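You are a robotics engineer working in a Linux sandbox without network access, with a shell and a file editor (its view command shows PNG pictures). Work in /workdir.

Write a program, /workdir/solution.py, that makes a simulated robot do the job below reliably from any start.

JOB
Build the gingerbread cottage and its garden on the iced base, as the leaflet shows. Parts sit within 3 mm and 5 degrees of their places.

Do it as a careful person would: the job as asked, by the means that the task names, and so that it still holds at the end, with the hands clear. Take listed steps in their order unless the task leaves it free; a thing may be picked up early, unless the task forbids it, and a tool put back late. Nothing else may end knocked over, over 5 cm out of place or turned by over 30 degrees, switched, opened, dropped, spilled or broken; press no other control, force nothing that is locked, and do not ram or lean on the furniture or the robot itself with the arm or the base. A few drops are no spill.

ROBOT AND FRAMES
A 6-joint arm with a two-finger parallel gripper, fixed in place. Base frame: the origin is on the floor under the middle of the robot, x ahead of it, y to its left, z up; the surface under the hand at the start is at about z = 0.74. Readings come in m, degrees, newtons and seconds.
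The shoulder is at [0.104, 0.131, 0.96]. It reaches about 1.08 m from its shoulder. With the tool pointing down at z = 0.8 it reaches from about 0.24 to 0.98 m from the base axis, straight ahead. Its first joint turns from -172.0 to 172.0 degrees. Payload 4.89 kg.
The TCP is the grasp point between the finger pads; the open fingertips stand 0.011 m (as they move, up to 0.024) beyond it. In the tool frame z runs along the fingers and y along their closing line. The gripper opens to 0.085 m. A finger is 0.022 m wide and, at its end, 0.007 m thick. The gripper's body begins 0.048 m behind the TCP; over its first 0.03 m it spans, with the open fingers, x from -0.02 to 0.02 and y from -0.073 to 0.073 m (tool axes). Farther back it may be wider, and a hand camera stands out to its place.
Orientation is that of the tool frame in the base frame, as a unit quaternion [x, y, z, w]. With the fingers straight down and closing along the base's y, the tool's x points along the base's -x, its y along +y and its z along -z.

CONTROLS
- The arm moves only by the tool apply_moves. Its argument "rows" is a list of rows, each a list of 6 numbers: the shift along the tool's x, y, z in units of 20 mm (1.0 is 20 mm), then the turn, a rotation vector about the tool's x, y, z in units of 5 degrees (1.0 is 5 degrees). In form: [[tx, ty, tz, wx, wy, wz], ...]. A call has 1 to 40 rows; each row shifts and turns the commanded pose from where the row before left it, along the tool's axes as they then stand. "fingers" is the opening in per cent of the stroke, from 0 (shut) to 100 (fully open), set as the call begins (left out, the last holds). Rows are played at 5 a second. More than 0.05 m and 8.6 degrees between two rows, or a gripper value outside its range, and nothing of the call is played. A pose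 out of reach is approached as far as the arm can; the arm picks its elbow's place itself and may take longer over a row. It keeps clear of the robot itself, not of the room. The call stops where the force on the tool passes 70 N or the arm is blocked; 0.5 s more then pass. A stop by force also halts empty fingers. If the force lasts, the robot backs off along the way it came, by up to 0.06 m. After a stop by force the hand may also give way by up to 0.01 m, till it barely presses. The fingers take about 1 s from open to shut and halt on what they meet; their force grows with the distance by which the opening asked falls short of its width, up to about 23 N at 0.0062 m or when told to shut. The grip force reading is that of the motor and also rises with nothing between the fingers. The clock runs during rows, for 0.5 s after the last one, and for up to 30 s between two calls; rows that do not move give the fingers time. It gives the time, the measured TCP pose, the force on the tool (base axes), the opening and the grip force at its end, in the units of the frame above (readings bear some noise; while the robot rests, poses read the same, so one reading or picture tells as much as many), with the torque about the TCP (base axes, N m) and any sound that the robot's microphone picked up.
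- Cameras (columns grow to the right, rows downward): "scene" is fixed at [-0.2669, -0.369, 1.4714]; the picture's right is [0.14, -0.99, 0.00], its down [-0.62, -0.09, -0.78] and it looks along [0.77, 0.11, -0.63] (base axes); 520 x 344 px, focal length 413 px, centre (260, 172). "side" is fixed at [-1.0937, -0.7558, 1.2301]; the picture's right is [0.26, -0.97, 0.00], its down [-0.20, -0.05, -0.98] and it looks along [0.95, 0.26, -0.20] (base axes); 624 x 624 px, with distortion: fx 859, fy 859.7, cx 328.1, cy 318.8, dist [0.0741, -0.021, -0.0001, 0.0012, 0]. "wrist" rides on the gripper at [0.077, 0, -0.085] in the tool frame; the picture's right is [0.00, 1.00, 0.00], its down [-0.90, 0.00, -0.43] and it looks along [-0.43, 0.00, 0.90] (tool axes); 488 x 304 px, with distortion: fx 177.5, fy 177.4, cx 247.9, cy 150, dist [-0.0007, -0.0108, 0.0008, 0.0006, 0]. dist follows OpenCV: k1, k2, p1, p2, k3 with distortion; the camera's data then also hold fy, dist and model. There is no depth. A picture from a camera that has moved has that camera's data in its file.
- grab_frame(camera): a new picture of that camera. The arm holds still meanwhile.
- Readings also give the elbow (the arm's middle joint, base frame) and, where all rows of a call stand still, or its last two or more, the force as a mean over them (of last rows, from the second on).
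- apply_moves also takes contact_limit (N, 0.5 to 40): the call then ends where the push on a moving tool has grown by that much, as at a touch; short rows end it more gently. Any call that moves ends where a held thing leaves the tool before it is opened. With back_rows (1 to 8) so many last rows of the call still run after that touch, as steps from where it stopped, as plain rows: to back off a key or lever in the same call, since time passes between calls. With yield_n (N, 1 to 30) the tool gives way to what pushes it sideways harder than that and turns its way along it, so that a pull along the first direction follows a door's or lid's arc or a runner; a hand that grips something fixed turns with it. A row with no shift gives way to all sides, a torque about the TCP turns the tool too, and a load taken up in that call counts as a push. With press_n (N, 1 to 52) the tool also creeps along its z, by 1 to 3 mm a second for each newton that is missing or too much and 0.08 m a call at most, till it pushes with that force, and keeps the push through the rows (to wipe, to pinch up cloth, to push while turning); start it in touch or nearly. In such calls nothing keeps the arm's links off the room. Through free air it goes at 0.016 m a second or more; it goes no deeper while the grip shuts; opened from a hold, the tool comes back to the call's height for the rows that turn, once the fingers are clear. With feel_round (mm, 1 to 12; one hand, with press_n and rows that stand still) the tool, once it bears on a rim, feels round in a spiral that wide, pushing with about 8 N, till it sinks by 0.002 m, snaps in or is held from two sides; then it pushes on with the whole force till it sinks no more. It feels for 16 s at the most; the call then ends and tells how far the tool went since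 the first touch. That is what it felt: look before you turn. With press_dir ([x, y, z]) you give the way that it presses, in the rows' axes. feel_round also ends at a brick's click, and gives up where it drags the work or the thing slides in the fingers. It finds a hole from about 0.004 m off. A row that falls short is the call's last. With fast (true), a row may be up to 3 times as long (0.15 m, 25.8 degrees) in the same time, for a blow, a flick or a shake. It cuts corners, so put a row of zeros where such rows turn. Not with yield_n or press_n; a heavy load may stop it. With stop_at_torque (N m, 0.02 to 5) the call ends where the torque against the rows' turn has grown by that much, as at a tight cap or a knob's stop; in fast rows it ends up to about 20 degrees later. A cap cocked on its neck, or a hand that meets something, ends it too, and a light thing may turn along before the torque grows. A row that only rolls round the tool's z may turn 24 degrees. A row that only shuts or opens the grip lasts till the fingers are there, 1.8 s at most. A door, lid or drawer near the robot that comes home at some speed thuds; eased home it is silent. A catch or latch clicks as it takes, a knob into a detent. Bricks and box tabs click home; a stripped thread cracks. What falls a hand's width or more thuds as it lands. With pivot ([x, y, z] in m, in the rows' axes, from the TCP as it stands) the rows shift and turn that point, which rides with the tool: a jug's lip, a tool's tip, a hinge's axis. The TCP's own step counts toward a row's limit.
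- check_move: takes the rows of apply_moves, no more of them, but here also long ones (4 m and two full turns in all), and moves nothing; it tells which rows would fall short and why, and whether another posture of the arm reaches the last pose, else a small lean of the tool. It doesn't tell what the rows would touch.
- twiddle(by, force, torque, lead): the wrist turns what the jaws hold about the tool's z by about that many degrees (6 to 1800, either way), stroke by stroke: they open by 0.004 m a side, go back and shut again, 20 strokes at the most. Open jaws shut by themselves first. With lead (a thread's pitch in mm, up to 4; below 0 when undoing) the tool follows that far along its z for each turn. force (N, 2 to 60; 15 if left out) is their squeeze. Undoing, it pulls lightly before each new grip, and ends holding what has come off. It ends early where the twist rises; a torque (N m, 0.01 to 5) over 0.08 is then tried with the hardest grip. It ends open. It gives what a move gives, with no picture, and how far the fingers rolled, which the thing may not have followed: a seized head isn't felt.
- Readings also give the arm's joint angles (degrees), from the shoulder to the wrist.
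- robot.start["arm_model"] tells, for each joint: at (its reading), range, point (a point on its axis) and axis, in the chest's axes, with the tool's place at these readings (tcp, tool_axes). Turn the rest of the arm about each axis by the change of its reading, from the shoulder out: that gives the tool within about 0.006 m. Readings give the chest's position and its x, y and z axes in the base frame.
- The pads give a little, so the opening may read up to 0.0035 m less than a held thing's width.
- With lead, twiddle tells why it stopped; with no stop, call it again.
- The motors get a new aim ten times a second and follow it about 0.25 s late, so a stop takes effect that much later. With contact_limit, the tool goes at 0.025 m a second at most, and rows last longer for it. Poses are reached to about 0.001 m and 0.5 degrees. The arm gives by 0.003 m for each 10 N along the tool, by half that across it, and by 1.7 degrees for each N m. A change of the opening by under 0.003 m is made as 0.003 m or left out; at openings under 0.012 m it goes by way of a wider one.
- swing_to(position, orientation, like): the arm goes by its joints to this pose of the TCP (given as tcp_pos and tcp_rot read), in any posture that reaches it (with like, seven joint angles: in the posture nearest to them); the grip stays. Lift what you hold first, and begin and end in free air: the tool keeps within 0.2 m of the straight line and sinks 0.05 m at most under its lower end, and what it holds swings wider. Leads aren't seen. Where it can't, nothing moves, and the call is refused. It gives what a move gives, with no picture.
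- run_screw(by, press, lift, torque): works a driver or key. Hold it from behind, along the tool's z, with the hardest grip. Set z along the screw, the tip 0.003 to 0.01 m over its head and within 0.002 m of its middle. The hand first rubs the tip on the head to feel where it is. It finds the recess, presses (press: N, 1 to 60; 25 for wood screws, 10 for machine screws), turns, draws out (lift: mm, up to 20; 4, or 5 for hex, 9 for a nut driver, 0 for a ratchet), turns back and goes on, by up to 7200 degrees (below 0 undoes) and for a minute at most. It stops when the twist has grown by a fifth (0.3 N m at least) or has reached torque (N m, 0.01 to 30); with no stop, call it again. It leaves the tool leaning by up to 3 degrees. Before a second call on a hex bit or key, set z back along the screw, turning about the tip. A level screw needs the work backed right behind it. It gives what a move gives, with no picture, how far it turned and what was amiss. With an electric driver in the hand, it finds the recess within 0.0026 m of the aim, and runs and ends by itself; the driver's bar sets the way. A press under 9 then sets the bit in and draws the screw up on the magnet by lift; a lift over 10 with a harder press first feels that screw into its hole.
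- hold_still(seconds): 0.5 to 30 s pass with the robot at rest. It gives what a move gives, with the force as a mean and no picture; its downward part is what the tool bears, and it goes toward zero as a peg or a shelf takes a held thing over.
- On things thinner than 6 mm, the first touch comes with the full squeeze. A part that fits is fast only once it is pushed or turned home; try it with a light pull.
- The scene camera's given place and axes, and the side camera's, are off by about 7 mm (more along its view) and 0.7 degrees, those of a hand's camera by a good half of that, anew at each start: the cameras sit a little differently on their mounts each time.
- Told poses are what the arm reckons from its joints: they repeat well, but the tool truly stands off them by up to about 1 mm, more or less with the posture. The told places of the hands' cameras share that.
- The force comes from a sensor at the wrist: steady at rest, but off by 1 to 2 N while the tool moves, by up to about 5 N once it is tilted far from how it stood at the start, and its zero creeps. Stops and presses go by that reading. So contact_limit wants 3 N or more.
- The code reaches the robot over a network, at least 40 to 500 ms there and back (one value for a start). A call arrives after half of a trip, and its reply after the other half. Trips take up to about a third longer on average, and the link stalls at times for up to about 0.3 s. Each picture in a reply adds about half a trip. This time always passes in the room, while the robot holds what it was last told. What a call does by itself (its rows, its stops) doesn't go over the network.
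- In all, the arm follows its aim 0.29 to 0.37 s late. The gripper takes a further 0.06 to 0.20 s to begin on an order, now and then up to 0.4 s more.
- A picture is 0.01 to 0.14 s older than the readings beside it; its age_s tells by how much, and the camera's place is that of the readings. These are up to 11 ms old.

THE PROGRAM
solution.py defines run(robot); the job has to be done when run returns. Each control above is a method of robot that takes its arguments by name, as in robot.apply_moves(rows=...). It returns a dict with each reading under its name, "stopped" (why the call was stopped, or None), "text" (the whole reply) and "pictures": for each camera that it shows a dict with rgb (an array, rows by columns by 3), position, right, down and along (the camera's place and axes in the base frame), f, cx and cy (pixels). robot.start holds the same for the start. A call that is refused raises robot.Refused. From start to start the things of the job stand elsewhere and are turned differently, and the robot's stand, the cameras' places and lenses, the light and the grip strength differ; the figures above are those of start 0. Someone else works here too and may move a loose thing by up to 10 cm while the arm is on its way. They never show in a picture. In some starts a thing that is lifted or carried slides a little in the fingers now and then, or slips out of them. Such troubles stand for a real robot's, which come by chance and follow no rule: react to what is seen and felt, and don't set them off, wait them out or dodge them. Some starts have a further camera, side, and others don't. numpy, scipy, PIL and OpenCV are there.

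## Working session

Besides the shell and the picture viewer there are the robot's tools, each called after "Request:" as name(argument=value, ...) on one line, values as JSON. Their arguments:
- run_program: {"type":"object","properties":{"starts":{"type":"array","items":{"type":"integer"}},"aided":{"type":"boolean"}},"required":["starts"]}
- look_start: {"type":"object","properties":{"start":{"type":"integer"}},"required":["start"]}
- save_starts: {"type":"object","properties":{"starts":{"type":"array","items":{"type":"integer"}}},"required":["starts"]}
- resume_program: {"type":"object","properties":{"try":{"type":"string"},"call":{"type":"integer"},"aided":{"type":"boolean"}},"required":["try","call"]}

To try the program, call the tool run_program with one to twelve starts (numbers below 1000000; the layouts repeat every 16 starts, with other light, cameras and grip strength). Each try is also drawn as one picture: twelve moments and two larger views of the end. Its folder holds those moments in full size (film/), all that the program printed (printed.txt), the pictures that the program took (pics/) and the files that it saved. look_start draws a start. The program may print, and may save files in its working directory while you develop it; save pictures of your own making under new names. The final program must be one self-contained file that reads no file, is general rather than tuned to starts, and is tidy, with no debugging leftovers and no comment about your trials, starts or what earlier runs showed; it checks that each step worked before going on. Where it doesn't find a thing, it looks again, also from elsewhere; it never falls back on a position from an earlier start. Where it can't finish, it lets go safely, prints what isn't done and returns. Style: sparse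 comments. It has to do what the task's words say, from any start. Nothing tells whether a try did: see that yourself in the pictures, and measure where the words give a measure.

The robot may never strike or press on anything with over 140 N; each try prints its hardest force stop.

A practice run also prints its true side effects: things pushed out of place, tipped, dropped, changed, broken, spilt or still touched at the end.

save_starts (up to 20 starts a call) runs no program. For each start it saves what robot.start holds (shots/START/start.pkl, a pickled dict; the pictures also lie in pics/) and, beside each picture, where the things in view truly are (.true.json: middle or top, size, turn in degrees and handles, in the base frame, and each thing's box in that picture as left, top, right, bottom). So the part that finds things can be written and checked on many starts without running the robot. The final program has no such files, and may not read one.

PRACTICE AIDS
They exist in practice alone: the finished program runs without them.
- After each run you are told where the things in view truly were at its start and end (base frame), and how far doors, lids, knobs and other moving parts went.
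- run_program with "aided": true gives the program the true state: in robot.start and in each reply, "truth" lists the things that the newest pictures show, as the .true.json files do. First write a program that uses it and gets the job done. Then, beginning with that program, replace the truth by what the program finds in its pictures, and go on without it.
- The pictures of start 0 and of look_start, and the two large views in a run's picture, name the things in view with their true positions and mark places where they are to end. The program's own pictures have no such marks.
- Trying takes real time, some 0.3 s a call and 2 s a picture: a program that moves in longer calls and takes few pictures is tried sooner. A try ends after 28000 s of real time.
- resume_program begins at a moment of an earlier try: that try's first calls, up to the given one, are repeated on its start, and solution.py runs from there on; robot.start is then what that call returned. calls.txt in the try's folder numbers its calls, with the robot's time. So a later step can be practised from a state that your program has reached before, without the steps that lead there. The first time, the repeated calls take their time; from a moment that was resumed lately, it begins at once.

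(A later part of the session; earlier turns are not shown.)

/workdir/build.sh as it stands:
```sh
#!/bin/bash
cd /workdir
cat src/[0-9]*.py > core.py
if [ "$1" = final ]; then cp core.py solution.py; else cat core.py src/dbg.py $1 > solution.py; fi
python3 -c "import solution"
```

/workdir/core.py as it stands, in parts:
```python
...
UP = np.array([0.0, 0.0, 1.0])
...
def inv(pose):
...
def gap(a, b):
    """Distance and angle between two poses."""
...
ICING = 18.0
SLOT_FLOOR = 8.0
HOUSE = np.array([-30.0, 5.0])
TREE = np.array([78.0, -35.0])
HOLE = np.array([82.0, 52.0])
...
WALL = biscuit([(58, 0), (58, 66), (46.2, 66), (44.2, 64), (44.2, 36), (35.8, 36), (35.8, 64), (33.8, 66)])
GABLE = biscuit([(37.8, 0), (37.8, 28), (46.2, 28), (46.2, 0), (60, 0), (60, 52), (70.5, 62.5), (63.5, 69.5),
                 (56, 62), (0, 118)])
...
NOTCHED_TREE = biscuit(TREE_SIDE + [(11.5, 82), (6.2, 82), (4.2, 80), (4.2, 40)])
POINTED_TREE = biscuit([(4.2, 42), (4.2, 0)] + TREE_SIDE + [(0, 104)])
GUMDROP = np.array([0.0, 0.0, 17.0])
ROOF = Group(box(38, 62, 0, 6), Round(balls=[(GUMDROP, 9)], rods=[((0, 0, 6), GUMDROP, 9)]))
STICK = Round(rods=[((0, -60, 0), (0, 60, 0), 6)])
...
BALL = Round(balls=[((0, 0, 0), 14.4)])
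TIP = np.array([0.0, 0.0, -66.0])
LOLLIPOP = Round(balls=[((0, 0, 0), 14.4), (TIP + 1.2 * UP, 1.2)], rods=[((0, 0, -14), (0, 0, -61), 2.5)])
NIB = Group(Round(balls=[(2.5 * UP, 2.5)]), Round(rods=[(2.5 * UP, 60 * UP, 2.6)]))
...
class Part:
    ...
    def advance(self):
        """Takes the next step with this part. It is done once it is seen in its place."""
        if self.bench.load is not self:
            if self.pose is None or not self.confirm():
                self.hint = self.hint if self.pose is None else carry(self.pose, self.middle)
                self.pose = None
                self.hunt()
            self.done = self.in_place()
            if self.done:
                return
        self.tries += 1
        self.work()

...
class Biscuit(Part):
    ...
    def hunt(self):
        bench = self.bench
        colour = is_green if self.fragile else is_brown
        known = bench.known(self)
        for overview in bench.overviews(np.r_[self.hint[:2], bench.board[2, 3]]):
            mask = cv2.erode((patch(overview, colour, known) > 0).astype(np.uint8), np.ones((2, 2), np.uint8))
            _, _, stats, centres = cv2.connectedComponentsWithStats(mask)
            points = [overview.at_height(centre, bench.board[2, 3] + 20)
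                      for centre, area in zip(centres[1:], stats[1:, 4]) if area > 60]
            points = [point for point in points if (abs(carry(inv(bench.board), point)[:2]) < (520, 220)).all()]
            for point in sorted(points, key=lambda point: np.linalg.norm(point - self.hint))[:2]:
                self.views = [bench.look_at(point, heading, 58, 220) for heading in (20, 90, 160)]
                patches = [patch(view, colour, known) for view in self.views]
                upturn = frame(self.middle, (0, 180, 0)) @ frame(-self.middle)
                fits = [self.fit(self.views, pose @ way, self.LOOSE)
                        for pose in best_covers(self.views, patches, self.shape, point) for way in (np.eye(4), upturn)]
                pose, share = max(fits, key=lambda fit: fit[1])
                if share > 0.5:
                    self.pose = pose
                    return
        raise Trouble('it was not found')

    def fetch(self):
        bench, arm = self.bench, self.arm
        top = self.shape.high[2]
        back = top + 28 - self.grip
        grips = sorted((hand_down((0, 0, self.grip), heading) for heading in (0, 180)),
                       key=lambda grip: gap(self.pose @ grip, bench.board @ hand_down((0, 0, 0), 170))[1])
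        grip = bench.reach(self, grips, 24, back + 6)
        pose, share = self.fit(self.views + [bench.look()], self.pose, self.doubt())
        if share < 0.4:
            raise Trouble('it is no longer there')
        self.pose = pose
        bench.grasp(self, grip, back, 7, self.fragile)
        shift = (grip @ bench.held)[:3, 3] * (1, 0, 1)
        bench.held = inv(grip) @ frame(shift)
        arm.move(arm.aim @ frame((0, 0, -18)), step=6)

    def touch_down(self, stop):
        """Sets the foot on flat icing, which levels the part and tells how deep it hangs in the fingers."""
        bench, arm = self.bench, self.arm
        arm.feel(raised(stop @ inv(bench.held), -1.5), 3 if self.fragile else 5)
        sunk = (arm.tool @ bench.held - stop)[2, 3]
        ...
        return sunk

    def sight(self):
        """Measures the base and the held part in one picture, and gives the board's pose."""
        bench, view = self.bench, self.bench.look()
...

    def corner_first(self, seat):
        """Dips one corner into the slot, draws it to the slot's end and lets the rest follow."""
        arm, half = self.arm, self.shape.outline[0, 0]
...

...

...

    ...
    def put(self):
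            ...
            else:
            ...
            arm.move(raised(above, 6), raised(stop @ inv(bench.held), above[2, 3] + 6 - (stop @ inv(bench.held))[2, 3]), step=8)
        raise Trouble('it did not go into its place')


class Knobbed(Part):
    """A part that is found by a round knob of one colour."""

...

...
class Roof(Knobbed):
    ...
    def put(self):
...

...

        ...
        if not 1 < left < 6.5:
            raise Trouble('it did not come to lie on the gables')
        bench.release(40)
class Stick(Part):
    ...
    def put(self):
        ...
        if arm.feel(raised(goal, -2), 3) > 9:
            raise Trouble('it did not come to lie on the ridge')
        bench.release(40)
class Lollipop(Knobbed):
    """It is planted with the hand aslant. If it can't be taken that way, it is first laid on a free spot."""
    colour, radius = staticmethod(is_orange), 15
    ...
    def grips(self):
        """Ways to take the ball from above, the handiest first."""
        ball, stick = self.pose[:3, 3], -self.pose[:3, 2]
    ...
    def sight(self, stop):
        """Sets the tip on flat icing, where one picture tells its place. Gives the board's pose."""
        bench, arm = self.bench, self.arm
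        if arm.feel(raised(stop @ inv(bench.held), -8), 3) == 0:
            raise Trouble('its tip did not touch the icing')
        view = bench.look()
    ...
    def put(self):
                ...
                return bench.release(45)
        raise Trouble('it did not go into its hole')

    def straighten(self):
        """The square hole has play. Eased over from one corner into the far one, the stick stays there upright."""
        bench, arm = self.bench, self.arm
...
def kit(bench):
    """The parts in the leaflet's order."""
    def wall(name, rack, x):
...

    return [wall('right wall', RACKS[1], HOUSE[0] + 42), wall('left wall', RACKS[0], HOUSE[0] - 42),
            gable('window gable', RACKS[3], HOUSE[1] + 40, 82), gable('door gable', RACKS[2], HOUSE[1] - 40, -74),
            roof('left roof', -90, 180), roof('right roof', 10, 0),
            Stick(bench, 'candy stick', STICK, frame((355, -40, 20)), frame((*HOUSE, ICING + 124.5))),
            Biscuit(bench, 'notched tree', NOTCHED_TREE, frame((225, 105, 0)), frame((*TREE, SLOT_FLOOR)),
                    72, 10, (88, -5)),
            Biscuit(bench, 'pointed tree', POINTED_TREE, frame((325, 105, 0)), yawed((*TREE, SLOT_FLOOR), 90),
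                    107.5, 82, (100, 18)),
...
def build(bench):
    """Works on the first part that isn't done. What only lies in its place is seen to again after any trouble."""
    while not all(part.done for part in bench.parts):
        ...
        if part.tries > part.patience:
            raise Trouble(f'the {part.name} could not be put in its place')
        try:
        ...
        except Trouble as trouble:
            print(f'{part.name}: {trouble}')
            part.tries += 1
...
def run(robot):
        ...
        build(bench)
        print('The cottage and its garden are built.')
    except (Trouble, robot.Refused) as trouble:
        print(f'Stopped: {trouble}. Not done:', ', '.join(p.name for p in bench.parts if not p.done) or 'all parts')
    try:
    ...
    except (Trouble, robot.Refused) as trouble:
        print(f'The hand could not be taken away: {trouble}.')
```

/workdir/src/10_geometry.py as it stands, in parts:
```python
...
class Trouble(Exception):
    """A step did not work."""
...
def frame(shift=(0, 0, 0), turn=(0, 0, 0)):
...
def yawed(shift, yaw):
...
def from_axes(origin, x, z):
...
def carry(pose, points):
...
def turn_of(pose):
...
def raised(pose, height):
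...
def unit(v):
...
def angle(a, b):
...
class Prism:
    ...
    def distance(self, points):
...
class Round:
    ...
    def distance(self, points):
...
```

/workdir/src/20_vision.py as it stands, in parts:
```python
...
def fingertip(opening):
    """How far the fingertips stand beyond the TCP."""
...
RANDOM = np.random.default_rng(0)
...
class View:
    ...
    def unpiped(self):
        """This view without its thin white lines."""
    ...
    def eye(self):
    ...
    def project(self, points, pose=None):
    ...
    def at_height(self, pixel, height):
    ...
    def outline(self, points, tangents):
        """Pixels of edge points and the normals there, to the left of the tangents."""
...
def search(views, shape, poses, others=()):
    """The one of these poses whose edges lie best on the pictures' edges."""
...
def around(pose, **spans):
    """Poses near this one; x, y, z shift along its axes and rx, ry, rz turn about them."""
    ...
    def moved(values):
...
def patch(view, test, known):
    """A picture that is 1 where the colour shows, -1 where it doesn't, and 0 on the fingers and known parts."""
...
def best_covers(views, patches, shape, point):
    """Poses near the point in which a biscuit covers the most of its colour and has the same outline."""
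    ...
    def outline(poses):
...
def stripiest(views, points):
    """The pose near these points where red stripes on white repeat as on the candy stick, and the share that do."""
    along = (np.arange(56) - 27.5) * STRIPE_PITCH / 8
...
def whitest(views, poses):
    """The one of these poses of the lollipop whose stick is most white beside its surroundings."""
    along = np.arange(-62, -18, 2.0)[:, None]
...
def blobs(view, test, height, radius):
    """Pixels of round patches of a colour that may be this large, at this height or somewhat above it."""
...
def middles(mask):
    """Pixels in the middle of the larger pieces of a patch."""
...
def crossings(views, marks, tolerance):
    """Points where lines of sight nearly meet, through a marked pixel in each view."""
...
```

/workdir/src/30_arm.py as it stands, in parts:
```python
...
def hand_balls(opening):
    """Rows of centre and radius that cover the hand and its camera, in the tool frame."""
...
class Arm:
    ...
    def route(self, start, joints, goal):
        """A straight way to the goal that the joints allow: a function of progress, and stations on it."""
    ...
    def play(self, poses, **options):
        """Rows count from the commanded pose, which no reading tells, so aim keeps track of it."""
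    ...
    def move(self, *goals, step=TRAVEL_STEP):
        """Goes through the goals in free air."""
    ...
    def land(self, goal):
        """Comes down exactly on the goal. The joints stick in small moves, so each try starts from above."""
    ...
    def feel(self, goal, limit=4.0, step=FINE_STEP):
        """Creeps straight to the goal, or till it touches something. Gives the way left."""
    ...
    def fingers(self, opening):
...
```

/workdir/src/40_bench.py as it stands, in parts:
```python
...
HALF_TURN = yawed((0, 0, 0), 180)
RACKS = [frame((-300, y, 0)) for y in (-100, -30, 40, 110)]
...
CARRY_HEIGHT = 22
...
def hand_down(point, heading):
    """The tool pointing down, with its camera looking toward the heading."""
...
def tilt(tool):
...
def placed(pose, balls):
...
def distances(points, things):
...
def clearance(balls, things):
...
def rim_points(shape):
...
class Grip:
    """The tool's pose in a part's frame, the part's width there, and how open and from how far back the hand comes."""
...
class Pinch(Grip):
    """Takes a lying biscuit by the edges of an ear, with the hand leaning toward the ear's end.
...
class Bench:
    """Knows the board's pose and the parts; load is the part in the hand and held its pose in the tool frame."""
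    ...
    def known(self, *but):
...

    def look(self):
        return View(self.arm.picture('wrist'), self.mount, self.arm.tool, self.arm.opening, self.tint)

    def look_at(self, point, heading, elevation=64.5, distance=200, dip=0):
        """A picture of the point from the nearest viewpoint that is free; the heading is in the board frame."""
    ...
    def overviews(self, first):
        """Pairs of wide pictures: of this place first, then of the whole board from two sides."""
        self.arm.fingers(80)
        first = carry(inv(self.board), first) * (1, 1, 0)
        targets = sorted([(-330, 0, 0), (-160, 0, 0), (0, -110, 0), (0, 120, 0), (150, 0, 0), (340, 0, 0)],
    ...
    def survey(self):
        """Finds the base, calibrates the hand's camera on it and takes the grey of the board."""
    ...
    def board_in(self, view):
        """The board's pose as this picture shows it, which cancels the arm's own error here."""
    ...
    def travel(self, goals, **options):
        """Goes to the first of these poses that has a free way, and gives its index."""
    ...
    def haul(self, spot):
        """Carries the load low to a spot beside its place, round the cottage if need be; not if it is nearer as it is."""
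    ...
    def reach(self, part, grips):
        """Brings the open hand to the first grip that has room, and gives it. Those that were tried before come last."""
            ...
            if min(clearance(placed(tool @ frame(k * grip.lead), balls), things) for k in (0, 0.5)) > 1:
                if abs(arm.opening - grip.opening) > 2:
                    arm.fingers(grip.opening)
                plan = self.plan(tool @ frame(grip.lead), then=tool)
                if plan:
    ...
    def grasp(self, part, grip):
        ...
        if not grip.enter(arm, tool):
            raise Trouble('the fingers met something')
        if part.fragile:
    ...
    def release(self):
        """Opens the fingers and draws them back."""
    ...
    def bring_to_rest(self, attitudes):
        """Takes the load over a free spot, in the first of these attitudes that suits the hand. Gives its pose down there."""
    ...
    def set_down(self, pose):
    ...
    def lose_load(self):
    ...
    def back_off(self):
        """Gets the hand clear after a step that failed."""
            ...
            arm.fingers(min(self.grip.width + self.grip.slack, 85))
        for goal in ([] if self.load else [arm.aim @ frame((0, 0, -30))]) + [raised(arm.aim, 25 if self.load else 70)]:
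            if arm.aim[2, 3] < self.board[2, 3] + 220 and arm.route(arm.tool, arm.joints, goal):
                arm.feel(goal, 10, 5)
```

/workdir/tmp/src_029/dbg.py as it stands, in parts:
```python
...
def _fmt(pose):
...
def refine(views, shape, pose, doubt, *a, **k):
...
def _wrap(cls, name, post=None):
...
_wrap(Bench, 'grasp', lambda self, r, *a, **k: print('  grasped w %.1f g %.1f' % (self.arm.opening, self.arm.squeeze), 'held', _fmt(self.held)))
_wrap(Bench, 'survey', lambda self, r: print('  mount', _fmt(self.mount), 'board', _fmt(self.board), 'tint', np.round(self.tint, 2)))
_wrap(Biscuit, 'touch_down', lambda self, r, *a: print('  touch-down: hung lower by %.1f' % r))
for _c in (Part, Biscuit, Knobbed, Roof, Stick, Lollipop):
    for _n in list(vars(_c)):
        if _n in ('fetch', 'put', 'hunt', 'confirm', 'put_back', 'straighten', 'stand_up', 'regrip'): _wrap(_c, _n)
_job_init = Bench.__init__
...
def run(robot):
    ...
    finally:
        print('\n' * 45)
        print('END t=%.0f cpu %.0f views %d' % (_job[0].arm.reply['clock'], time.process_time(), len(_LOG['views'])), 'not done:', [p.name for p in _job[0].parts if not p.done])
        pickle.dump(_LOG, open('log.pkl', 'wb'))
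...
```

```bash
cd /workdir; python3 - <<'EOF'
def sub(path, old, new, count=1):
    s=open(path).read()
    assert old in s, (path, old)
    open(path,'w').write(s.replace(old,new,count))
sub('src/40_bench.py', """        for goal in ([] if self.load else [arm.aim @ frame((0, 0, -30))]) + [raised(arm.aim, 25 if self.load else 70)]:
            if arm.aim[2, 3] < self.board[2, 3] + 220 and arm.route(arm.tool, arm.joints, goal):
""", """        for shift in [25 * UP] if self.load else [-30 * arm.aim[:3, 2], 50 * UP]:
            goal = frame(shift) @ arm.aim
            if goal[2, 3] < self.board[2, 3] + 260 and arm.route(arm.tool, arm.joints, goal):
""")
EOF
cat > src/50_parts.py <<'EOF'


# ---------------------------------------------------------------- the parts

class Part:
    """place is in the board frame. pose is where the part was last seen; if None, hint is where to look first."""
    middle = np.zeros(3)
    lies_loose = True
    fragile = False

    def __init__(self, bench, name, shape, place, hint):
        self.bench, self.arm = bench, bench.arm
        self.name, self.shape, self.rims, self.place = name, shape, rim_points(shape), place
        self.pose, self.hint = None, carry(bench.board, hint)
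        self.views = []
        self.done = False
        self.patience = 40

    def fit(self, views, pose, doubt, **options):
        return refine(views, self.shape, pose, doubt, self.bench.screens(self), **options)

    def askew(self, turned):
        return min(gap(turned, way)[1] for way in (np.eye(4), HALF_TURN))

    def in_place(self, shift=3, turn=5):
        place = self.bench.board @ self.place
        return (np.linalg.norm(carry(self.pose, self.middle) - carry(place, self.middle)) < shift
                and self.askew(inv(place) @ self.pose) < turn)

    def forget(self):
        if self.pose is not None:
            self.pose, self.hint = None, carry(self.pose, self.middle)

    def may_be_at(self, point):
        x, y, z = carry(inv(self.bench.board), point)
        others = self.bench.known(self)
        return abs(x) < 600 and abs(y) < 260 and -25 < z < 190 and distances(point[None], others)[0] > 3

    def hunt(self):
        """Looks for the part from afar and measures it from close by."""
        self.forget()
        checked = []
        for views in self.bench.overviews(self.hint):
            points = [point for point in self.sightings(views)
                      if self.may_be_at(point) and all(np.linalg.norm(point - old) > 12 for old in checked)]
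            for point in sorted(points, key=lambda point: np.linalg.norm(point - self.hint))[:2]:
                checked.append(point)
                self.pose = self.measure(point)
                if self.pose is not None:
                    return
        self.patience -= 12
        raise Trouble('it was not found')

    def advance(self):
        """Takes the next step with this part. It is done once it is seen in its place."""
        if self.bench.load is not self:
            if self.pose is None or not self.confirm():
                self.hunt()
            self.done = self.in_place()
        if not self.done:
            self.patience -= 1
            self.work()

    def work(self):
        if self.bench.load is not self:
            self.fetch()
        self.put()

    def fetch(self):
        grip = self.bench.reach(self, self.grips())
        pose, share = self.last_look(self.bench.look())
        if share < 0.42:
            self.forget()
            raise Trouble('it is no longer there')
        self.pose = pose
        self.bench.grasp(self, grip)
        self.lift()

    def lift(self):
        self.arm.move(raised(self.arm.aim, 30), step=8)

    def put_aside(self):
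        """Lays the held part on a free spot as it lay before."""
        attitude = frame(turn=turn_of(inv(self.bench.board) @ self.pose))
        self.bench.set_down(self.bench.bring_to_rest([attitude]))


# An ear's inner end (x, z), its direction from z, its width, the opening to come with and the slack to leave with.
EARS = {WALL: [((52.5, 48), 0, 13.8, 18, 1.6), ((0, 33), 90, 66, 80, 12)],
        GABLE: [((60.8, 59.8), 45, 9.9, 24, 14), ((54.5, 18), 180, 13.8, 18, 1.6)],
        NOTCHED_TREE: [((0, 33), 0, 54, 66, 12), ((0, 11), 180, 36, 48, 12)],
        POINTED_TREE: [((0, 33), 0, 54, 66, 12), ((0, 55), 0, 40, 52, 12)]}


class Biscuit(Part):
    """A wall, gable or tree. It waits in a rack, is taken at a height and goes entry mm down into slots or notches.

    stop is a flat spot of icing beside its place. A biscuit that has fallen is first stood up on a free spot.
    """
    SEATED = (3, 0.7, 0.5, 4, 0.2, 0.5)
    LOOSE = (3, 3, 3, 4, 3, 3)
    lies_loose = False

    def __init__(self, bench, name, shape, rack, place, height, entry, stop):
        super().__init__(bench, name, shape, place, rack[:3, 3])
        self.rack, self.entry, self.stop = rack, entry, stop
        self.middle, self.pose = shape.middle, bench.board @ rack
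        self.fragile = shape in (NOTCHED_TREE, POINTED_TREE)
        self.top_grips = [Grip(hand_down((0, 0, height), heading), 7, 24, shape.high[2] + 36 - height) for heading in (0, 180)]

    def doubt(self):
        local = inv(self.bench.board @ self.rack) @ self.pose
        return self.SEATED if abs(local[1:3, 3]).max() < 1.5 and local[2, 2] > 0.98 else self.LOOSE

    def confirm(self):
        bench = self.bench
        lengthwise = (inv(bench.board) @ self.pose)[:3, 0]
        heading = 150 if abs(lengthwise[0]) > 0.7 else 125
        guess, self.views = self.pose, []
        for turn in (0, -100):
            self.views.append(bench.look_at(carry(guess, self.middle), heading + turn, 60, 135 + self.middle[2]))
            pose = search(self.views, self.shape, around(guess, x=(5, 1), rx=(7, 0.7)), bench.screens(self))
            pose, share = self.fit(self.views, pose, self.doubt())
            if share > 0.45:
                self.pose = pose
                if turn or self.doubt() == self.SEATED or self.in_place():
                    return True
        return False

    def patches(self, views):
        return [patch(view, is_green if self.fragile else is_brown, self.bench.known(self)) for view in views]

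    def sightings(self, views):
        return crossings(views, [middles(mask) for mask in self.patches(views)], 12)

    def measure(self, point):
        self.views = [self.bench.look_at(point, heading, 56, 220, 12) for heading in (20, 90, 160)]
        patches = self.patches(self.views)
        closer = [p for p in crossings(self.views, [middles(mask) for mask in patches], 20) if np.linalg.norm(p - point) < 50]
        upturn = frame(self.middle, (0, 180, 0)) @ frame(-self.middle)
        for point in sorted(closer, key=lambda p: np.linalg.norm(p - point))[:1] + [point]:
            fits = [self.fit(self.views, pose @ way, self.LOOSE, reaches=(4, 3, 2, 1.5, 1.5))
                    for pose in best_covers(self.views, patches, self.shape, point) for way in (np.eye(4), upturn)]
            pose, share = max(fits, key=lambda fit: fit[1])
            if share > 0.55:
                return pose
        return None

    def grips(self):
        """The top first; then those with which it can be stood up, and last those with which it can only be moved."""
        others = face_grips(self.shape)
        for ((x, z), turn, *sizes), side, face in itertools.product(EARS[self.shape], (1, -1), (1, -1)):
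            ear = from_axes((side * x, 0, z), frame(turn=(0, side * turn, 0))[:3, 2], (0, face, 0))
            others += [Pinch(ear, lean, *sizes) for lean in (0, 20, 35, 45, 55, 65)]
        facing = self.bench.board @ hand_down((0, 0, 0), 170)

        def effort(grip):
            now, upright = tilt(self.pose @ grip.pose), tilt(grip.pose)
            return (max(now, upright) if upright < 63 else 100 + now) + 0.03 * gap(self.pose @ grip.pose, facing)[1]

        return [grip for grips in (self.top_grips, others) for grip in sorted(grips, key=effort)
                if tilt(self.pose @ grip.pose) < 72]

    def last_look(self, view):
        return self.fit(self.views + [view], self.pose, self.doubt())

    def lift(self):
        bench, grip = self.bench, self.bench.grip
        if grip in self.top_grips:
            bench.held = inv(grip.pose) @ frame((grip.pose @ bench.held)[:3, 3] * (1, 0, 1))
            self.arm.move(self.arm.aim @ frame((0, 0, -18)), step=6)
        else:
            super().lift()
            self.find_in_hand()

    def find_in_hand(self):
        bench, view = self.bench, self.bench.look()
        tips = view.tool @ frame((0, 0, 20))
        poses = around(tips, x=(8, 1), z=(8, 1), ry=(12, 2)) @ inv(tips) @ view.tool @ bench.held
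        pose, share = refine([view], self.shape, search([view], self.shape, poses), self.LOOSE, reaches=(4, 3, 2, 1.5))
        if share > 0.5:
            bench.held = inv(view.tool) @ pose

    def stand_up(self):
        pose = self.bench.bring_to_rest([np.eye(4), *lying(self.bench.grip, (1, -1))])
        self.find_in_hand()
        self.bench.set_down(pose)

    def touch_down(self, stop):
        """Sets the foot on flat icing, which levels the part and tells how deep it hangs in the fingers."""
        bench, arm = self.bench, self.arm
        arm.feel(raised(stop @ inv(bench.held), -1.5), 3 if self.fragile else 5)
        sunk = (arm.tool @ bench.held - stop)[2, 3]
        bench.held = inv(arm.tool) @ raised(arm.tool @ bench.held, -sunk)

    def sight(self):
        """Measures the base and the held part in one picture, and gives the board's pose."""
        bench, view = self.bench, self.bench.look()
        bench.held = inv(view.tool) @ refine([view], self.shape, view.tool @ bench.held, (0, 0.5, 0, 0.5, 0, 0.5))[0]
        return bench.board_in(view)

    def corner_first(self, seat):
        """Dips one corner into the slot, draws it to the slot's end and lets the rest follow."""
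        arm, half = self.arm, self.shape.outline[0, 0]
        slant = np.degrees(np.arcsin(3 / half))

        def corner_at(x, z, slant):
            return seat @ frame((half + x, 0, z), (0, slant, 0)) @ frame((-half, 0, 0)) @ inv(self.bench.held)

        arm.land(corner_at(-2.5, 13, slant))
        if arm.feel(corner_at(-2.5, 5.5, slant), 3):
            return False
        arm.move(corner_at(1.5, 5.5, slant), corner_at(1.5, 5, 0), corner_at(0, 4, 0), step=1.5)
        return arm.feel(corner_at(0, -2.5, 0), 3 if self.fragile else 5) < 5

    def straight_down(self, seat):
        arm, goal = self.arm, seat @ inv(self.bench.held)
        arm.land(raised(goal, self.entry + 10))
        return arm.feel(raised(goal, -2.5), 3 if self.fragile else 5) < 8

    def put(self):
        bench, arm = self.bench, self.arm
        if bench.grip not in self.top_grips:
            return self.stand_up()
        facing = bench.board @ hand_down((0, 0, 0), 135)
        places = sorted((self.place, self.place @ HALF_TURN), key=lambda p: gap(bench.board @ p @ inv(bench.held), facing)[1])
        stops = [bench.board @ frame((*self.stop, ICING) - self.place[:3, 3]) @ place for place in places]
        hovers = [raised(stop @ inv(bench.held), CARRY_HEIGHT) for stop in stops]
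        side = np.copysign(165, (inv(bench.board) @ arm.aim)[0, 3])
        along = min((bench.board @ frame((side, self.stop[1], ICING + CARRY_HEIGHT)) @ way @ inv(bench.held)
                     for way in (np.eye(4), HALF_TURN)), key=lambda via: gap(via, arm.aim)[1])
        choice = bench.travel(hovers, via=along if gap(arm.aim, hovers[0])[0] > 150 else None)
        place, stop = places[choice], stops[choice]
        for miss in (0, 0.8, -0.8, 1.6, -1.6):
            self.touch_down(stop)
            above = raised(bench.board @ place @ inv(bench.held), self.entry + 14)
            arm.move(raised(arm.aim, above[2, 3] - arm.aim[2, 3]), above, step=12)
            board = self.sight()
            if self.entry == 10:
                seated = self.corner_first(board @ place @ frame((0, miss, 0)))
            else:
                seated = self.straight_down(board @ place @ frame((miss, 0, 0)))
            if seated:
                return bench.release()
            back = stop @ inv(bench.held)
            arm.move(raised(above, 6), raised(back, above[2, 3] + 6 - back[2, 3]), step=8)
        self.patience -= 4
        raise Trouble('it did not go into its place')


def face_grips(shape):
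    """Grips on a biscuit's faces, from all round its rim."""
    grips = []
    for turn, heading in itertools.product(range(0, 360, 30), (0, 180)):
        ray = frame(shape.middle, (0, turn, 0))
        steps = np.arange(90.0)
        rim = steps[shape.distance(carry(ray, steps[:, None] * UP)) == 0].max(initial=0)
        grips.append(Grip(ray @ hand_down((0, 0, rim + 4), heading), 2 * shape.half, 24, 36))
    return grips


def lying(grip, faces):
    """Attitudes of a biscuit with one of these faces up: flat, or lifted on the side of the hand."""
    flats = [frame(turn=(90 * face, 0, 0)) for face in faces]
    return [frame(turn=lift * unit(np.cross(UP, (flat @ grip.pose)[:3, 2]))) @ flat for lift in (0, 25, 40) for flat in flats]


class Knobbed(Part):
    """A part that is found by a round knob of one colour."""

    def knobs(self, view):
        return blobs(view, self.colour, self.bench.board[2, 3] + 15, self.radius)

    def sightings(self, views):
        return crossings(views, [self.knobs(view) for view in views], 4)

    def measure(self, point):
        views = []
        for heading in (45, 135, 90, 200):
            view = self.bench.look_at(point, heading, 60, 185, 6)
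            for pair in ([other, view] for other in views):
                near = [p for p in self.sightings(pair) if self.may_be_at(p) and np.linalg.norm(p - point) < 60]
                if near:
                    self.views = pair
                    return self.pose_from(min(near, key=lambda p: np.linalg.norm(p - point)))
            views.append(view)
        return None

    def confirm(self):
        self.forget() if False else None
        pose = self.measure(carry(self.pose, self.knob))
        self.pose = self.pose if pose is None else pose
        return pose is not None


class Roof(Knobbed):
    colour, radius, knob = staticmethod(is_red), 10, GUMDROP

    def fit(self, views, pose, doubt):
        return super().fit([view.unpiped() for view in views], pose, doubt)

    def pose_from(self, knob):
        views, screens = [view.unpiped() for view in self.views], self.bench.screens(self)
        poses = np.vstack([around(yawed(knob, yaw), rx=(60, 4), ry=(60, 4)) for yaw in range(0, 180, 4)])
        pose = search(views, ROOF, poses @ frame(-GUMDROP))
        pose = search(views, ROOF, around(pose, x=(4, 2), y=(4, 2), z=(4, 2), rz=(3, 1.5)), screens)
        pose, share = self.fit(self.views, pose, (3,) * 6)
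        return pose if share > 0.5 else None

    def confirm(self):
        bench = self.bench
        if self.in_place(15, 10):
            place = bench.board @ self.place
            self.views = [bench.look_at(place[:3, 3], 90 + np.copysign(50, self.place[0, 2]), 60, 200)]
            pose = search([self.views[0].unpiped()], ROOF, around(place, x=(6, 1), y=(8, 1), rz=(6, 1.5)), bench.screens(self))
            pose, share = self.fit(self.views, pose, (2, 2, 0.3, 0.3, 0.3, 3))
            if share > 0.5:
                self.pose = pose
                if self.in_place():
                    return True
        return super().confirm()

    def grips(self):
        facing = self.bench.board @ hand_down((0, 0, 0), 90)
        poses = sorted((hand_down((0, 0, 32), heading) for heading in range(0, 360, 45)),
                       key=lambda pose: gap(self.pose @ pose, facing)[1] + 400 * abs(pose[1, 0]))
        return [Grip(pose, 18, 40, 40) for pose in poses]

    def last_look(self, view):
        pose, share = self.fit([view], self.pose, (2, 2, 0.5, 0.5, 0.5, 2))
        seen = view.project(carry(pose, GUMDROP))
        return pose, share * any(np.linalg.norm(pixel - seen) < 7 for pixel in self.knobs(view))

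    def lift(self):
        self.bench.held[1, 3] = 0
        self.arm.move(self.arm.aim @ frame((0, 0, -40)), step=8)

    def put(self):
        """Lays it on the gables too high up and slides it down to their stubs."""
        bench, arm = self.bench, self.arm
        bench.haul((100, 5) if self.place[0, 2] > 0 else (-175, -40))
        ways = sorted((np.eye(4), HALF_TURN), key=lambda way: -(self.place @ way @ inv(bench.held))[2, 0])
        way = ways[bench.travel([bench.board @ self.place @ frame((-12, 0, 30)) @ way @ inv(bench.held) for way in ways])]
        place = bench.board_in(bench.look()) @ self.place

        def tool_at(x, z):
            return place @ frame((x, 0, z)) @ way @ inv(bench.held)

        arm.move(tool_at(-12, 18))
        height = arm.feel(tool_at(-12, -5), 3.5) - 5
        if height < -4:
            raise Trouble('it did not come to lie on the gables')
        arm.move(tool_at(-10, height + 1.5))
        arm.feel(tool_at(0, height + 1.5), 3)
        bench.release()


class Stick(Part):
    DOUBT = (3, 3, 1, 1, 0, 2)

    def __init__(self, bench, name, shape, place, cradle):
        super().__init__(bench, name, shape, place, cradle)
        self.pose = bench.board @ frame(cradle)

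    def askew(self, turned):
        return min(angle(turned[:3, 1], way) for way in ((0, 1, 0), (0, -1, 0)))

    def confirm(self):
        bench = self.bench
        self.views = [bench.look_at(self.pose[:3, 3], 45, 64.5, 170)]
        pose = search(self.views, STICK, around(self.pose, x=(5, 1), y=(20, 1)), bench.screens(self))
        pose, share = self.fit(self.views, pose, self.DOUBT)
        if share > 0.45:
            self.pose = pose
        return share > 0.45

    def sightings(self, views):
        x = carry(inv(self.bench.board), views[0].at_height(views[0].centre, self.bench.board[2, 3]))[0]
        points = RANDOM.uniform((x - 300, -200, -5), (x + 300, 210, 50), (30000, 3))
        points[::5, 2] += 90
        pose, score = stripiest(views, carry(self.bench.board, points))
        return [pose[:3, 3]] if score > 0.5 else []

    def measure(self, point):
        self.views = [self.bench.look_at(point, heading, 60, 190, 10) for heading in (30, 120)]
        pose, score = stripiest(self.views, point + RANDOM.normal(0, 15, (10000, 3)))
        pose = from_axes(pose[:3, 3], np.cross(pose[:3, 1], UP), np.cross(np.cross(pose[:3, 1], UP), pose[:3, 1]))
        pose = search(self.views, STICK, around(pose, x=(4, 1), y=(30, 1), z=(4, 1), rz=(2, 1)), self.bench.screens(self))
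        pose, share = self.fit(self.views, pose, (3, 3, 3, 3, 0, 3))
        return pose if score > 0.5 and share > 0.45 else None

    def grips(self):
        facing = self.bench.board @ hand_down((0, 0, 0), 90)
        rated = [(abs(shift) + abs(lean), frame((0, shift, 0), (0, lean, 0)) @ hand_down((0, 0, fingertip(12) - 4), heading))
                 for shift in span(45, 15) for lean in span(30, 15) for heading in (90, -90)]
        rated.sort(key=lambda pair: pair[0] + 0.01 * gap(self.pose @ pair[1], facing)[1])
        return [Grip(pose, 12, opening, 32) for opening in (32, 18) for _, pose in rated]

    def last_look(self, view):
        return self.fit(self.views + [view], self.pose, self.DOUBT)

    def put(self):
        bench, arm = self.bench, self.arm
        bench.held = from_axes(bench.held[:3, 3], np.cross(UP, bench.held[:3, 1]), -UP)
        bench.haul((100, 5))
        facing = bench.board @ hand_down((0, 0, 0), 90)
        places = sorted((self.place, self.place @ HALF_TURN), key=lambda p: gap(bench.board @ p @ inv(bench.held), facing)[1])
        place = places[bench.travel([bench.board @ raised(place, 22) @ inv(bench.held) for place in places])]
        view = bench.look()
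        bench.held = inv(view.tool) @ refine([view], STICK, view.tool @ bench.held, (0.5, 1, 2, 1, 0, 0.5))[0]
        goal = bench.board_in(view) @ place @ inv(bench.held)
        arm.move(raised(goal, 12))
        if arm.feel(raised(goal, -2), 3) > 9:
            raise Trouble('it did not come to lie on the ridge')
        bench.release()


class Lollipop(Knobbed):
    """It is planted with the hand aslant. If it can't be taken that way, it is first laid on a free spot."""
    colour, radius, knob = staticmethod(is_orange), 15, np.zeros(3)
    middle = 0.39 * TIP
    STOP = (26, 12, ICING - SLOT_FLOOR)

    def askew(self, turned):
        return angle(turned[:3, 2], UP)

    def in_hole(self):
        return np.linalg.norm(carry(self.pose, TIP) - carry(self.bench.board @ self.place, TIP)) < 6

    def pose_from(self, knob):
        views, screens = self.views, self.bench.screens(self)
        ball = search(views, BALL, around(frame(knob), x=(5, 1), y=(5, 1), z=(8, 1)), screens)
        ball, share = refine(views, BALL, ball, (3, 3, 3, 0, 0, 0), screens)
        if share < 0.5:
            return None
        poses = np.array([ball @ yawed((0, 0, 0), yaw) @ frame(turn=(0, 90 - dip, 0))
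                          for yaw in range(0, 360, 2) for dip in range(-40, 41, 2)])
        tip = carry(self.bench.board @ self.place, TIP)
        planted = angle(ball[:3, 3] - tip, UP) < 25 and np.linalg.norm(ball[:3, 3] - tip) < 75
        pose = from_axes(ball[:3, 3], (1, 0, 0), ball[:3, 3] - tip) if planted else whitest(views, poses)
        pose, share = self.fit(views, pose, (1, 1, 1, 3, 3, 0))
        return pose if share > 0.5 else None

    def confirm(self):
        bench = self.bench
        if self.in_hole():
            views = [bench.look_at(carry(self.pose, TIP / 2), heading, 50, 170) for heading in (150, 230)]
            poses = around(bench.board @ self.place @ frame(TIP), rx=(18, 1), ry=(18, 1)) @ frame(-TIP)
            self.pose, share = self.fit(views, search(views, LOLLIPOP, poses, bench.screens(self)), (2, 2, 1, 3, 3, 0))
            if share > 0.5 and self.in_hole():
                return True
        return super().confirm()

    @staticmethod
    def plantable(held):
        stick = -held[:3, 2]
        return 24 < angle(stick, UP) < 60 and angle(stick * (1, 1, 0), (1, 0, 0)) < 35

    def grips(self):
        """Ways to take the ball from above, the handiest first."""
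        ball, stick = self.pose[:3, 3], -self.pose[:3, 2]
        rated = []
        for lean, toward, heading in itertools.product((0, 12, 24, 36, 48), range(0, 360, 30), range(0, 360, 15)):
            tool = yawed(ball, toward) @ frame(turn=(0, lean, 0)) @ hand_down((0, 0, 0), heading - toward)
            local = stick @ tool[:3, :3]
            if (lean or not toward) and abs(local[1]) < 0.6 and local[2] > -0.2:
                pose = inv(self.pose) @ tool @ frame((2, 0, 8 - fingertip(30)))
                effort = abs(angle(local, UP) - 42) if self.plantable(inv(pose)) else 200 + lean
                rated.append((effort + 100 * abs(local[1]), pose))
        return [Grip(pose, 28.5, 44, 40) for _, pose in sorted(rated, key=lambda pair: pair[0])]

    def last_look(self, view):
        return refine([view], BALL, self.pose, (1, 1, 0.3, 0, 0, 0), self.bench.screens(self))

    def lift(self):
        self.bench.held[1, 3] = 0
        super().lift()

    def sight(self, stop):
        """Sets the tip on flat icing, where one picture tells its place. Gives the board's pose."""
        bench, arm = self.bench, self.arm
        if arm.feel(raised(stop @ inv(bench.held), -8), 3) == 0:
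            raise Trouble('its tip did not touch the icing')
        view = bench.look()
        board = bench.board_in(view)
        tip = carry(inv(board) @ view.tool @ bench.held, TIP)
        nib = search([view], NIB, around(board @ frame((*tip[:2], ICING)), x=(12, 0.4), y=(8, 0.4)))
        ball = carry(view.tool, bench.held[:3, 3]) + (ICING - tip[2]) * UP
        pose = from_axes(nib[:3, 3], (view.tool @ bench.held)[:3, 0], ball - nib[:3, 3]) @ frame(-TIP)
        bench.held = inv(view.tool) @ pose
        return board

    def put(self):
        bench, arm = self.bench, self.arm
        if not self.plantable(bench.held):
            return self.put_aside()
        bench.haul((185, 20))
        places = sorted((self.place @ yawed((0, 0, 0), yaw) for yaw in range(0, 360, 15)),
                        key=lambda place: (place @ inv(bench.held))[0, 2])
        things, balls = bench.things(), hand_balls(44)
        places = [p for p in places if clearance(placed(bench.board @ p @ inv(bench.held), balls), things) > 6]
        stops = [bench.board @ frame(self.STOP) @ place for place in places]
        choice = bench.travel([raised(stop, 20) @ inv(bench.held) for stop in stops])
        board = self.sight(stops[choice])
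        for miss in ((0, 0), (3, 0), (-3, 0), (0, 3), (0, -3)):
            goal = board @ frame((*miss, 0)) @ places[choice] @ inv(bench.held)
            arm.move(raised(arm.aim, 8), step=6)
            arm.land(raised(goal, 16))
            if arm.feel(raised(goal, -4), 3) < 7:
                return bench.release()
        raise Trouble('it did not go into its hole')

    def straighten(self):
        """The square hole has play. Eased over from one corner into the far one, the stick stays there upright."""
        bench, arm = self.bench, self.arm
        lean = (inv(bench.board @ self.place) @ self.pose)[:3, 3] * (1, 1, 0)
        corner = np.sign(lean)
        goal = -0.6 * corner if abs(lean[:2]).min() > 7.5 else 9.5 * corner
        way = unit(goal - lean)

        def behind(board, ball, back):
            point = ball - (23 + back) * way + (fingertip(16) - 8) * UP
            return board @ self.place @ hand_down(point, np.degrees(np.arctan2(way[1], way[0])))

        arm.fingers(16)
        bench.travel([raised(behind(bench.board, lean, 6), 30)])
        board = bench.board_in(bench.look())
        if arm.feel(behind(board, lean, 6), 3):
            raise Trouble('the fingers met something')
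        arm.move(behind(board, goal, 0), step=1.2)
        arm.move(behind(board, goal, 8), step=1.2)
        arm.move(raised(arm.aim, 35))

    def work(self):
        if self.bench.load is not self and self.in_hole():
            self.straighten()
        else:
            super().work()


# ---------------------------------------------------------------- the job

def kit(bench):
    """The parts in the leaflet's order."""
    def wall(name, rack, x):
        return Biscuit(bench, name, WALL, rack, yawed((x, HOUSE[1], SLOT_FLOOR), 90), 66, 10, (x - 14, HOUSE[1]))

    def gable(name, rack, y, stop):
        return Biscuit(bench, name, GABLE, rack, frame((HOUSE[0], y, ICING)), 102, 56, (HOUSE[0], stop))

    def roof(name, yaw, hint):
        return Roof(bench, name, ROOF, yawed((*HOUSE, ICING + 118), yaw) @ frame(turn=(0, 45, 0)) @ frame((39.8, 0, 0)), hint)

    return [wall('right wall', RACKS[1], HOUSE[0] + 42), wall('left wall', RACKS[0], HOUSE[0] - 42),
            gable('window gable', RACKS[3], HOUSE[1] + 40, 82), gable('door gable', RACKS[2], HOUSE[1] - 40, -74),
            roof('left roof', 180, (240, -90, 0)), roof('right roof', 0, (240, 10, 0)),
            Stick(bench, 'candy stick', STICK, frame((*HOUSE, ICING + 124.5)), (355, -40, 20)),
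            Biscuit(bench, 'notched tree', NOTCHED_TREE, frame((225, 105, 0)), frame((*TREE, SLOT_FLOOR)),
                    72, 10, (88, -5)),
            Biscuit(bench, 'pointed tree', POINTED_TREE, frame((325, 105, 0)), yawed((*TREE, SLOT_FLOOR), 90),
                    107.5, 82, (100, 18)),
            Lollipop(bench, 'lollipop', LOLLIPOP, frame((*HOLE, SLOT_FLOOR + 66)), (-200, 0, 0))]


def take_stock(bench):
    """Finds the parts that lie about, so that the hand keeps clear of them."""
    for part in bench.parts:
        if part.pose is None:
            try:
                part.hunt()
            except Trouble as trouble:
                print(f'{part.name}: {trouble}')
                bench.back_off()


def build(bench):
    """Works on the first part that isn't done. What only lies in its place is seen to again after any trouble."""
    while not all(part.done for part in bench.parts):
        part = bench.load or next(part for part in bench.parts if not part.done)
        if part.patience < 0:
            raise Trouble(f'the {part.name} could not be put in its place')
        try:
            part.advance()
        except Trouble as trouble:
            print(f'{part.name}: {trouble}')
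            part.patience -= 1
            if isinstance(trouble, Slipped):
                bench.lose_load()
            bench.back_off()
            for other in bench.parts:
                other.done &= not other.lies_loose


def run(robot):
    bench = Bench(robot)
    try:
        bench.survey()
        bench.parts = kit(bench)
        take_stock(bench)
        build(bench)
        robot.hold_still(seconds=8)
        for part in bench.parts:
            part.done = not part.lies_loose
        build(bench)
        print('The cottage and its garden are built.')
    except (Trouble, robot.Refused) as trouble:
        print(f'Stopped: {trouble}. Not done:', ', '.join(p.name for p in bench.parts if not p.done) or 'all parts')
    try:
        if bench.load:
            bench.load.put_aside()
        bench.arm.move(raised(bench.arm.aim, 60))
    except (Trouble, robot.Refused) as trouble:
        print(f'The hand could not be taken away: {trouble}.')
EOF
sed -i '/self.forget() if False else None/d' src/50_parts.py
python3 - <<'EOF'
def sub(path, old, new, count=1):
    s=open(path).read()
    assert old in s, (path, old)
    open(path,'w').write(s.replace(old,new,count))
p='/workdir/src/dbg.py'
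sub(p,"_wrap(Biscuit, 'touch_down', lambda self, r, *a: print('  touch-down: hung lower by %.1f' % r))","_wrap(Biscuit, 'touch_down', lambda self, r, *a: print('  touch-down: held', _fmt(self.bench.held)))")
sub(p,"('fetch', 'put', 'hunt', 'confirm', 'put_back', 'straighten', 'stand_up', 'regrip')","('fetch', 'put', 'hunt', 'confirm', 'put_aside', 'straighten', 'stand_up')")
sub(p,"print('\\n' * 45)","print('\\n' * 60)")
sub(p,"_wrap(Bench, 'survey'","_wrap(Bench, 'reach', lambda self, r, part, g: print('  grip', type(r).__name__, 'w', r.width, _fmt(r.pose), 'tilt %.0f' % tilt(part.pose @ r.pose)))\n_wrap(Bench, 'bring_to_rest', lambda self, r, a: print('  rest at', _fmt(inv(self.board) @ r)))\n_wrap(Bench, 'survey'")
EOF
./build.sh
```

```text
(no output)
```

```bash
cd /workdir; python3 - <<'EOF'
def sub(path, old, new, count=1):
    s=open(path).read()
    assert old in s, (path, old)
    open(path,'w').write(s.replace(old,new,count))
p='/workdir/src/40_bench.py'
sub(p,"""    def look(self):
""","""    def spread(self, opening):
        \"\"\"Sets the empty fingers, higher up if they have no room for that.\"\"\"
        arm = self.arm
        if abs(arm.opening - opening) > 2:
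            if opening > arm.opening and clearance(placed(arm.aim, hand_balls(opening)), self.things()) < 4:
                arm.move(raised(arm.aim, 50))
            arm.fingers(opening)

    def look(self):
""")
sub(p,"        self.arm.fingers(80)\n","        self.spread(80)\n")
sub(p,"""                if abs(arm.opening - grip.opening) > 2:
                    arm.fingers(grip.opening)
""","""                self.spread(grip.opening)
""")
EOF
./build.sh
```

```text
(no output)
```

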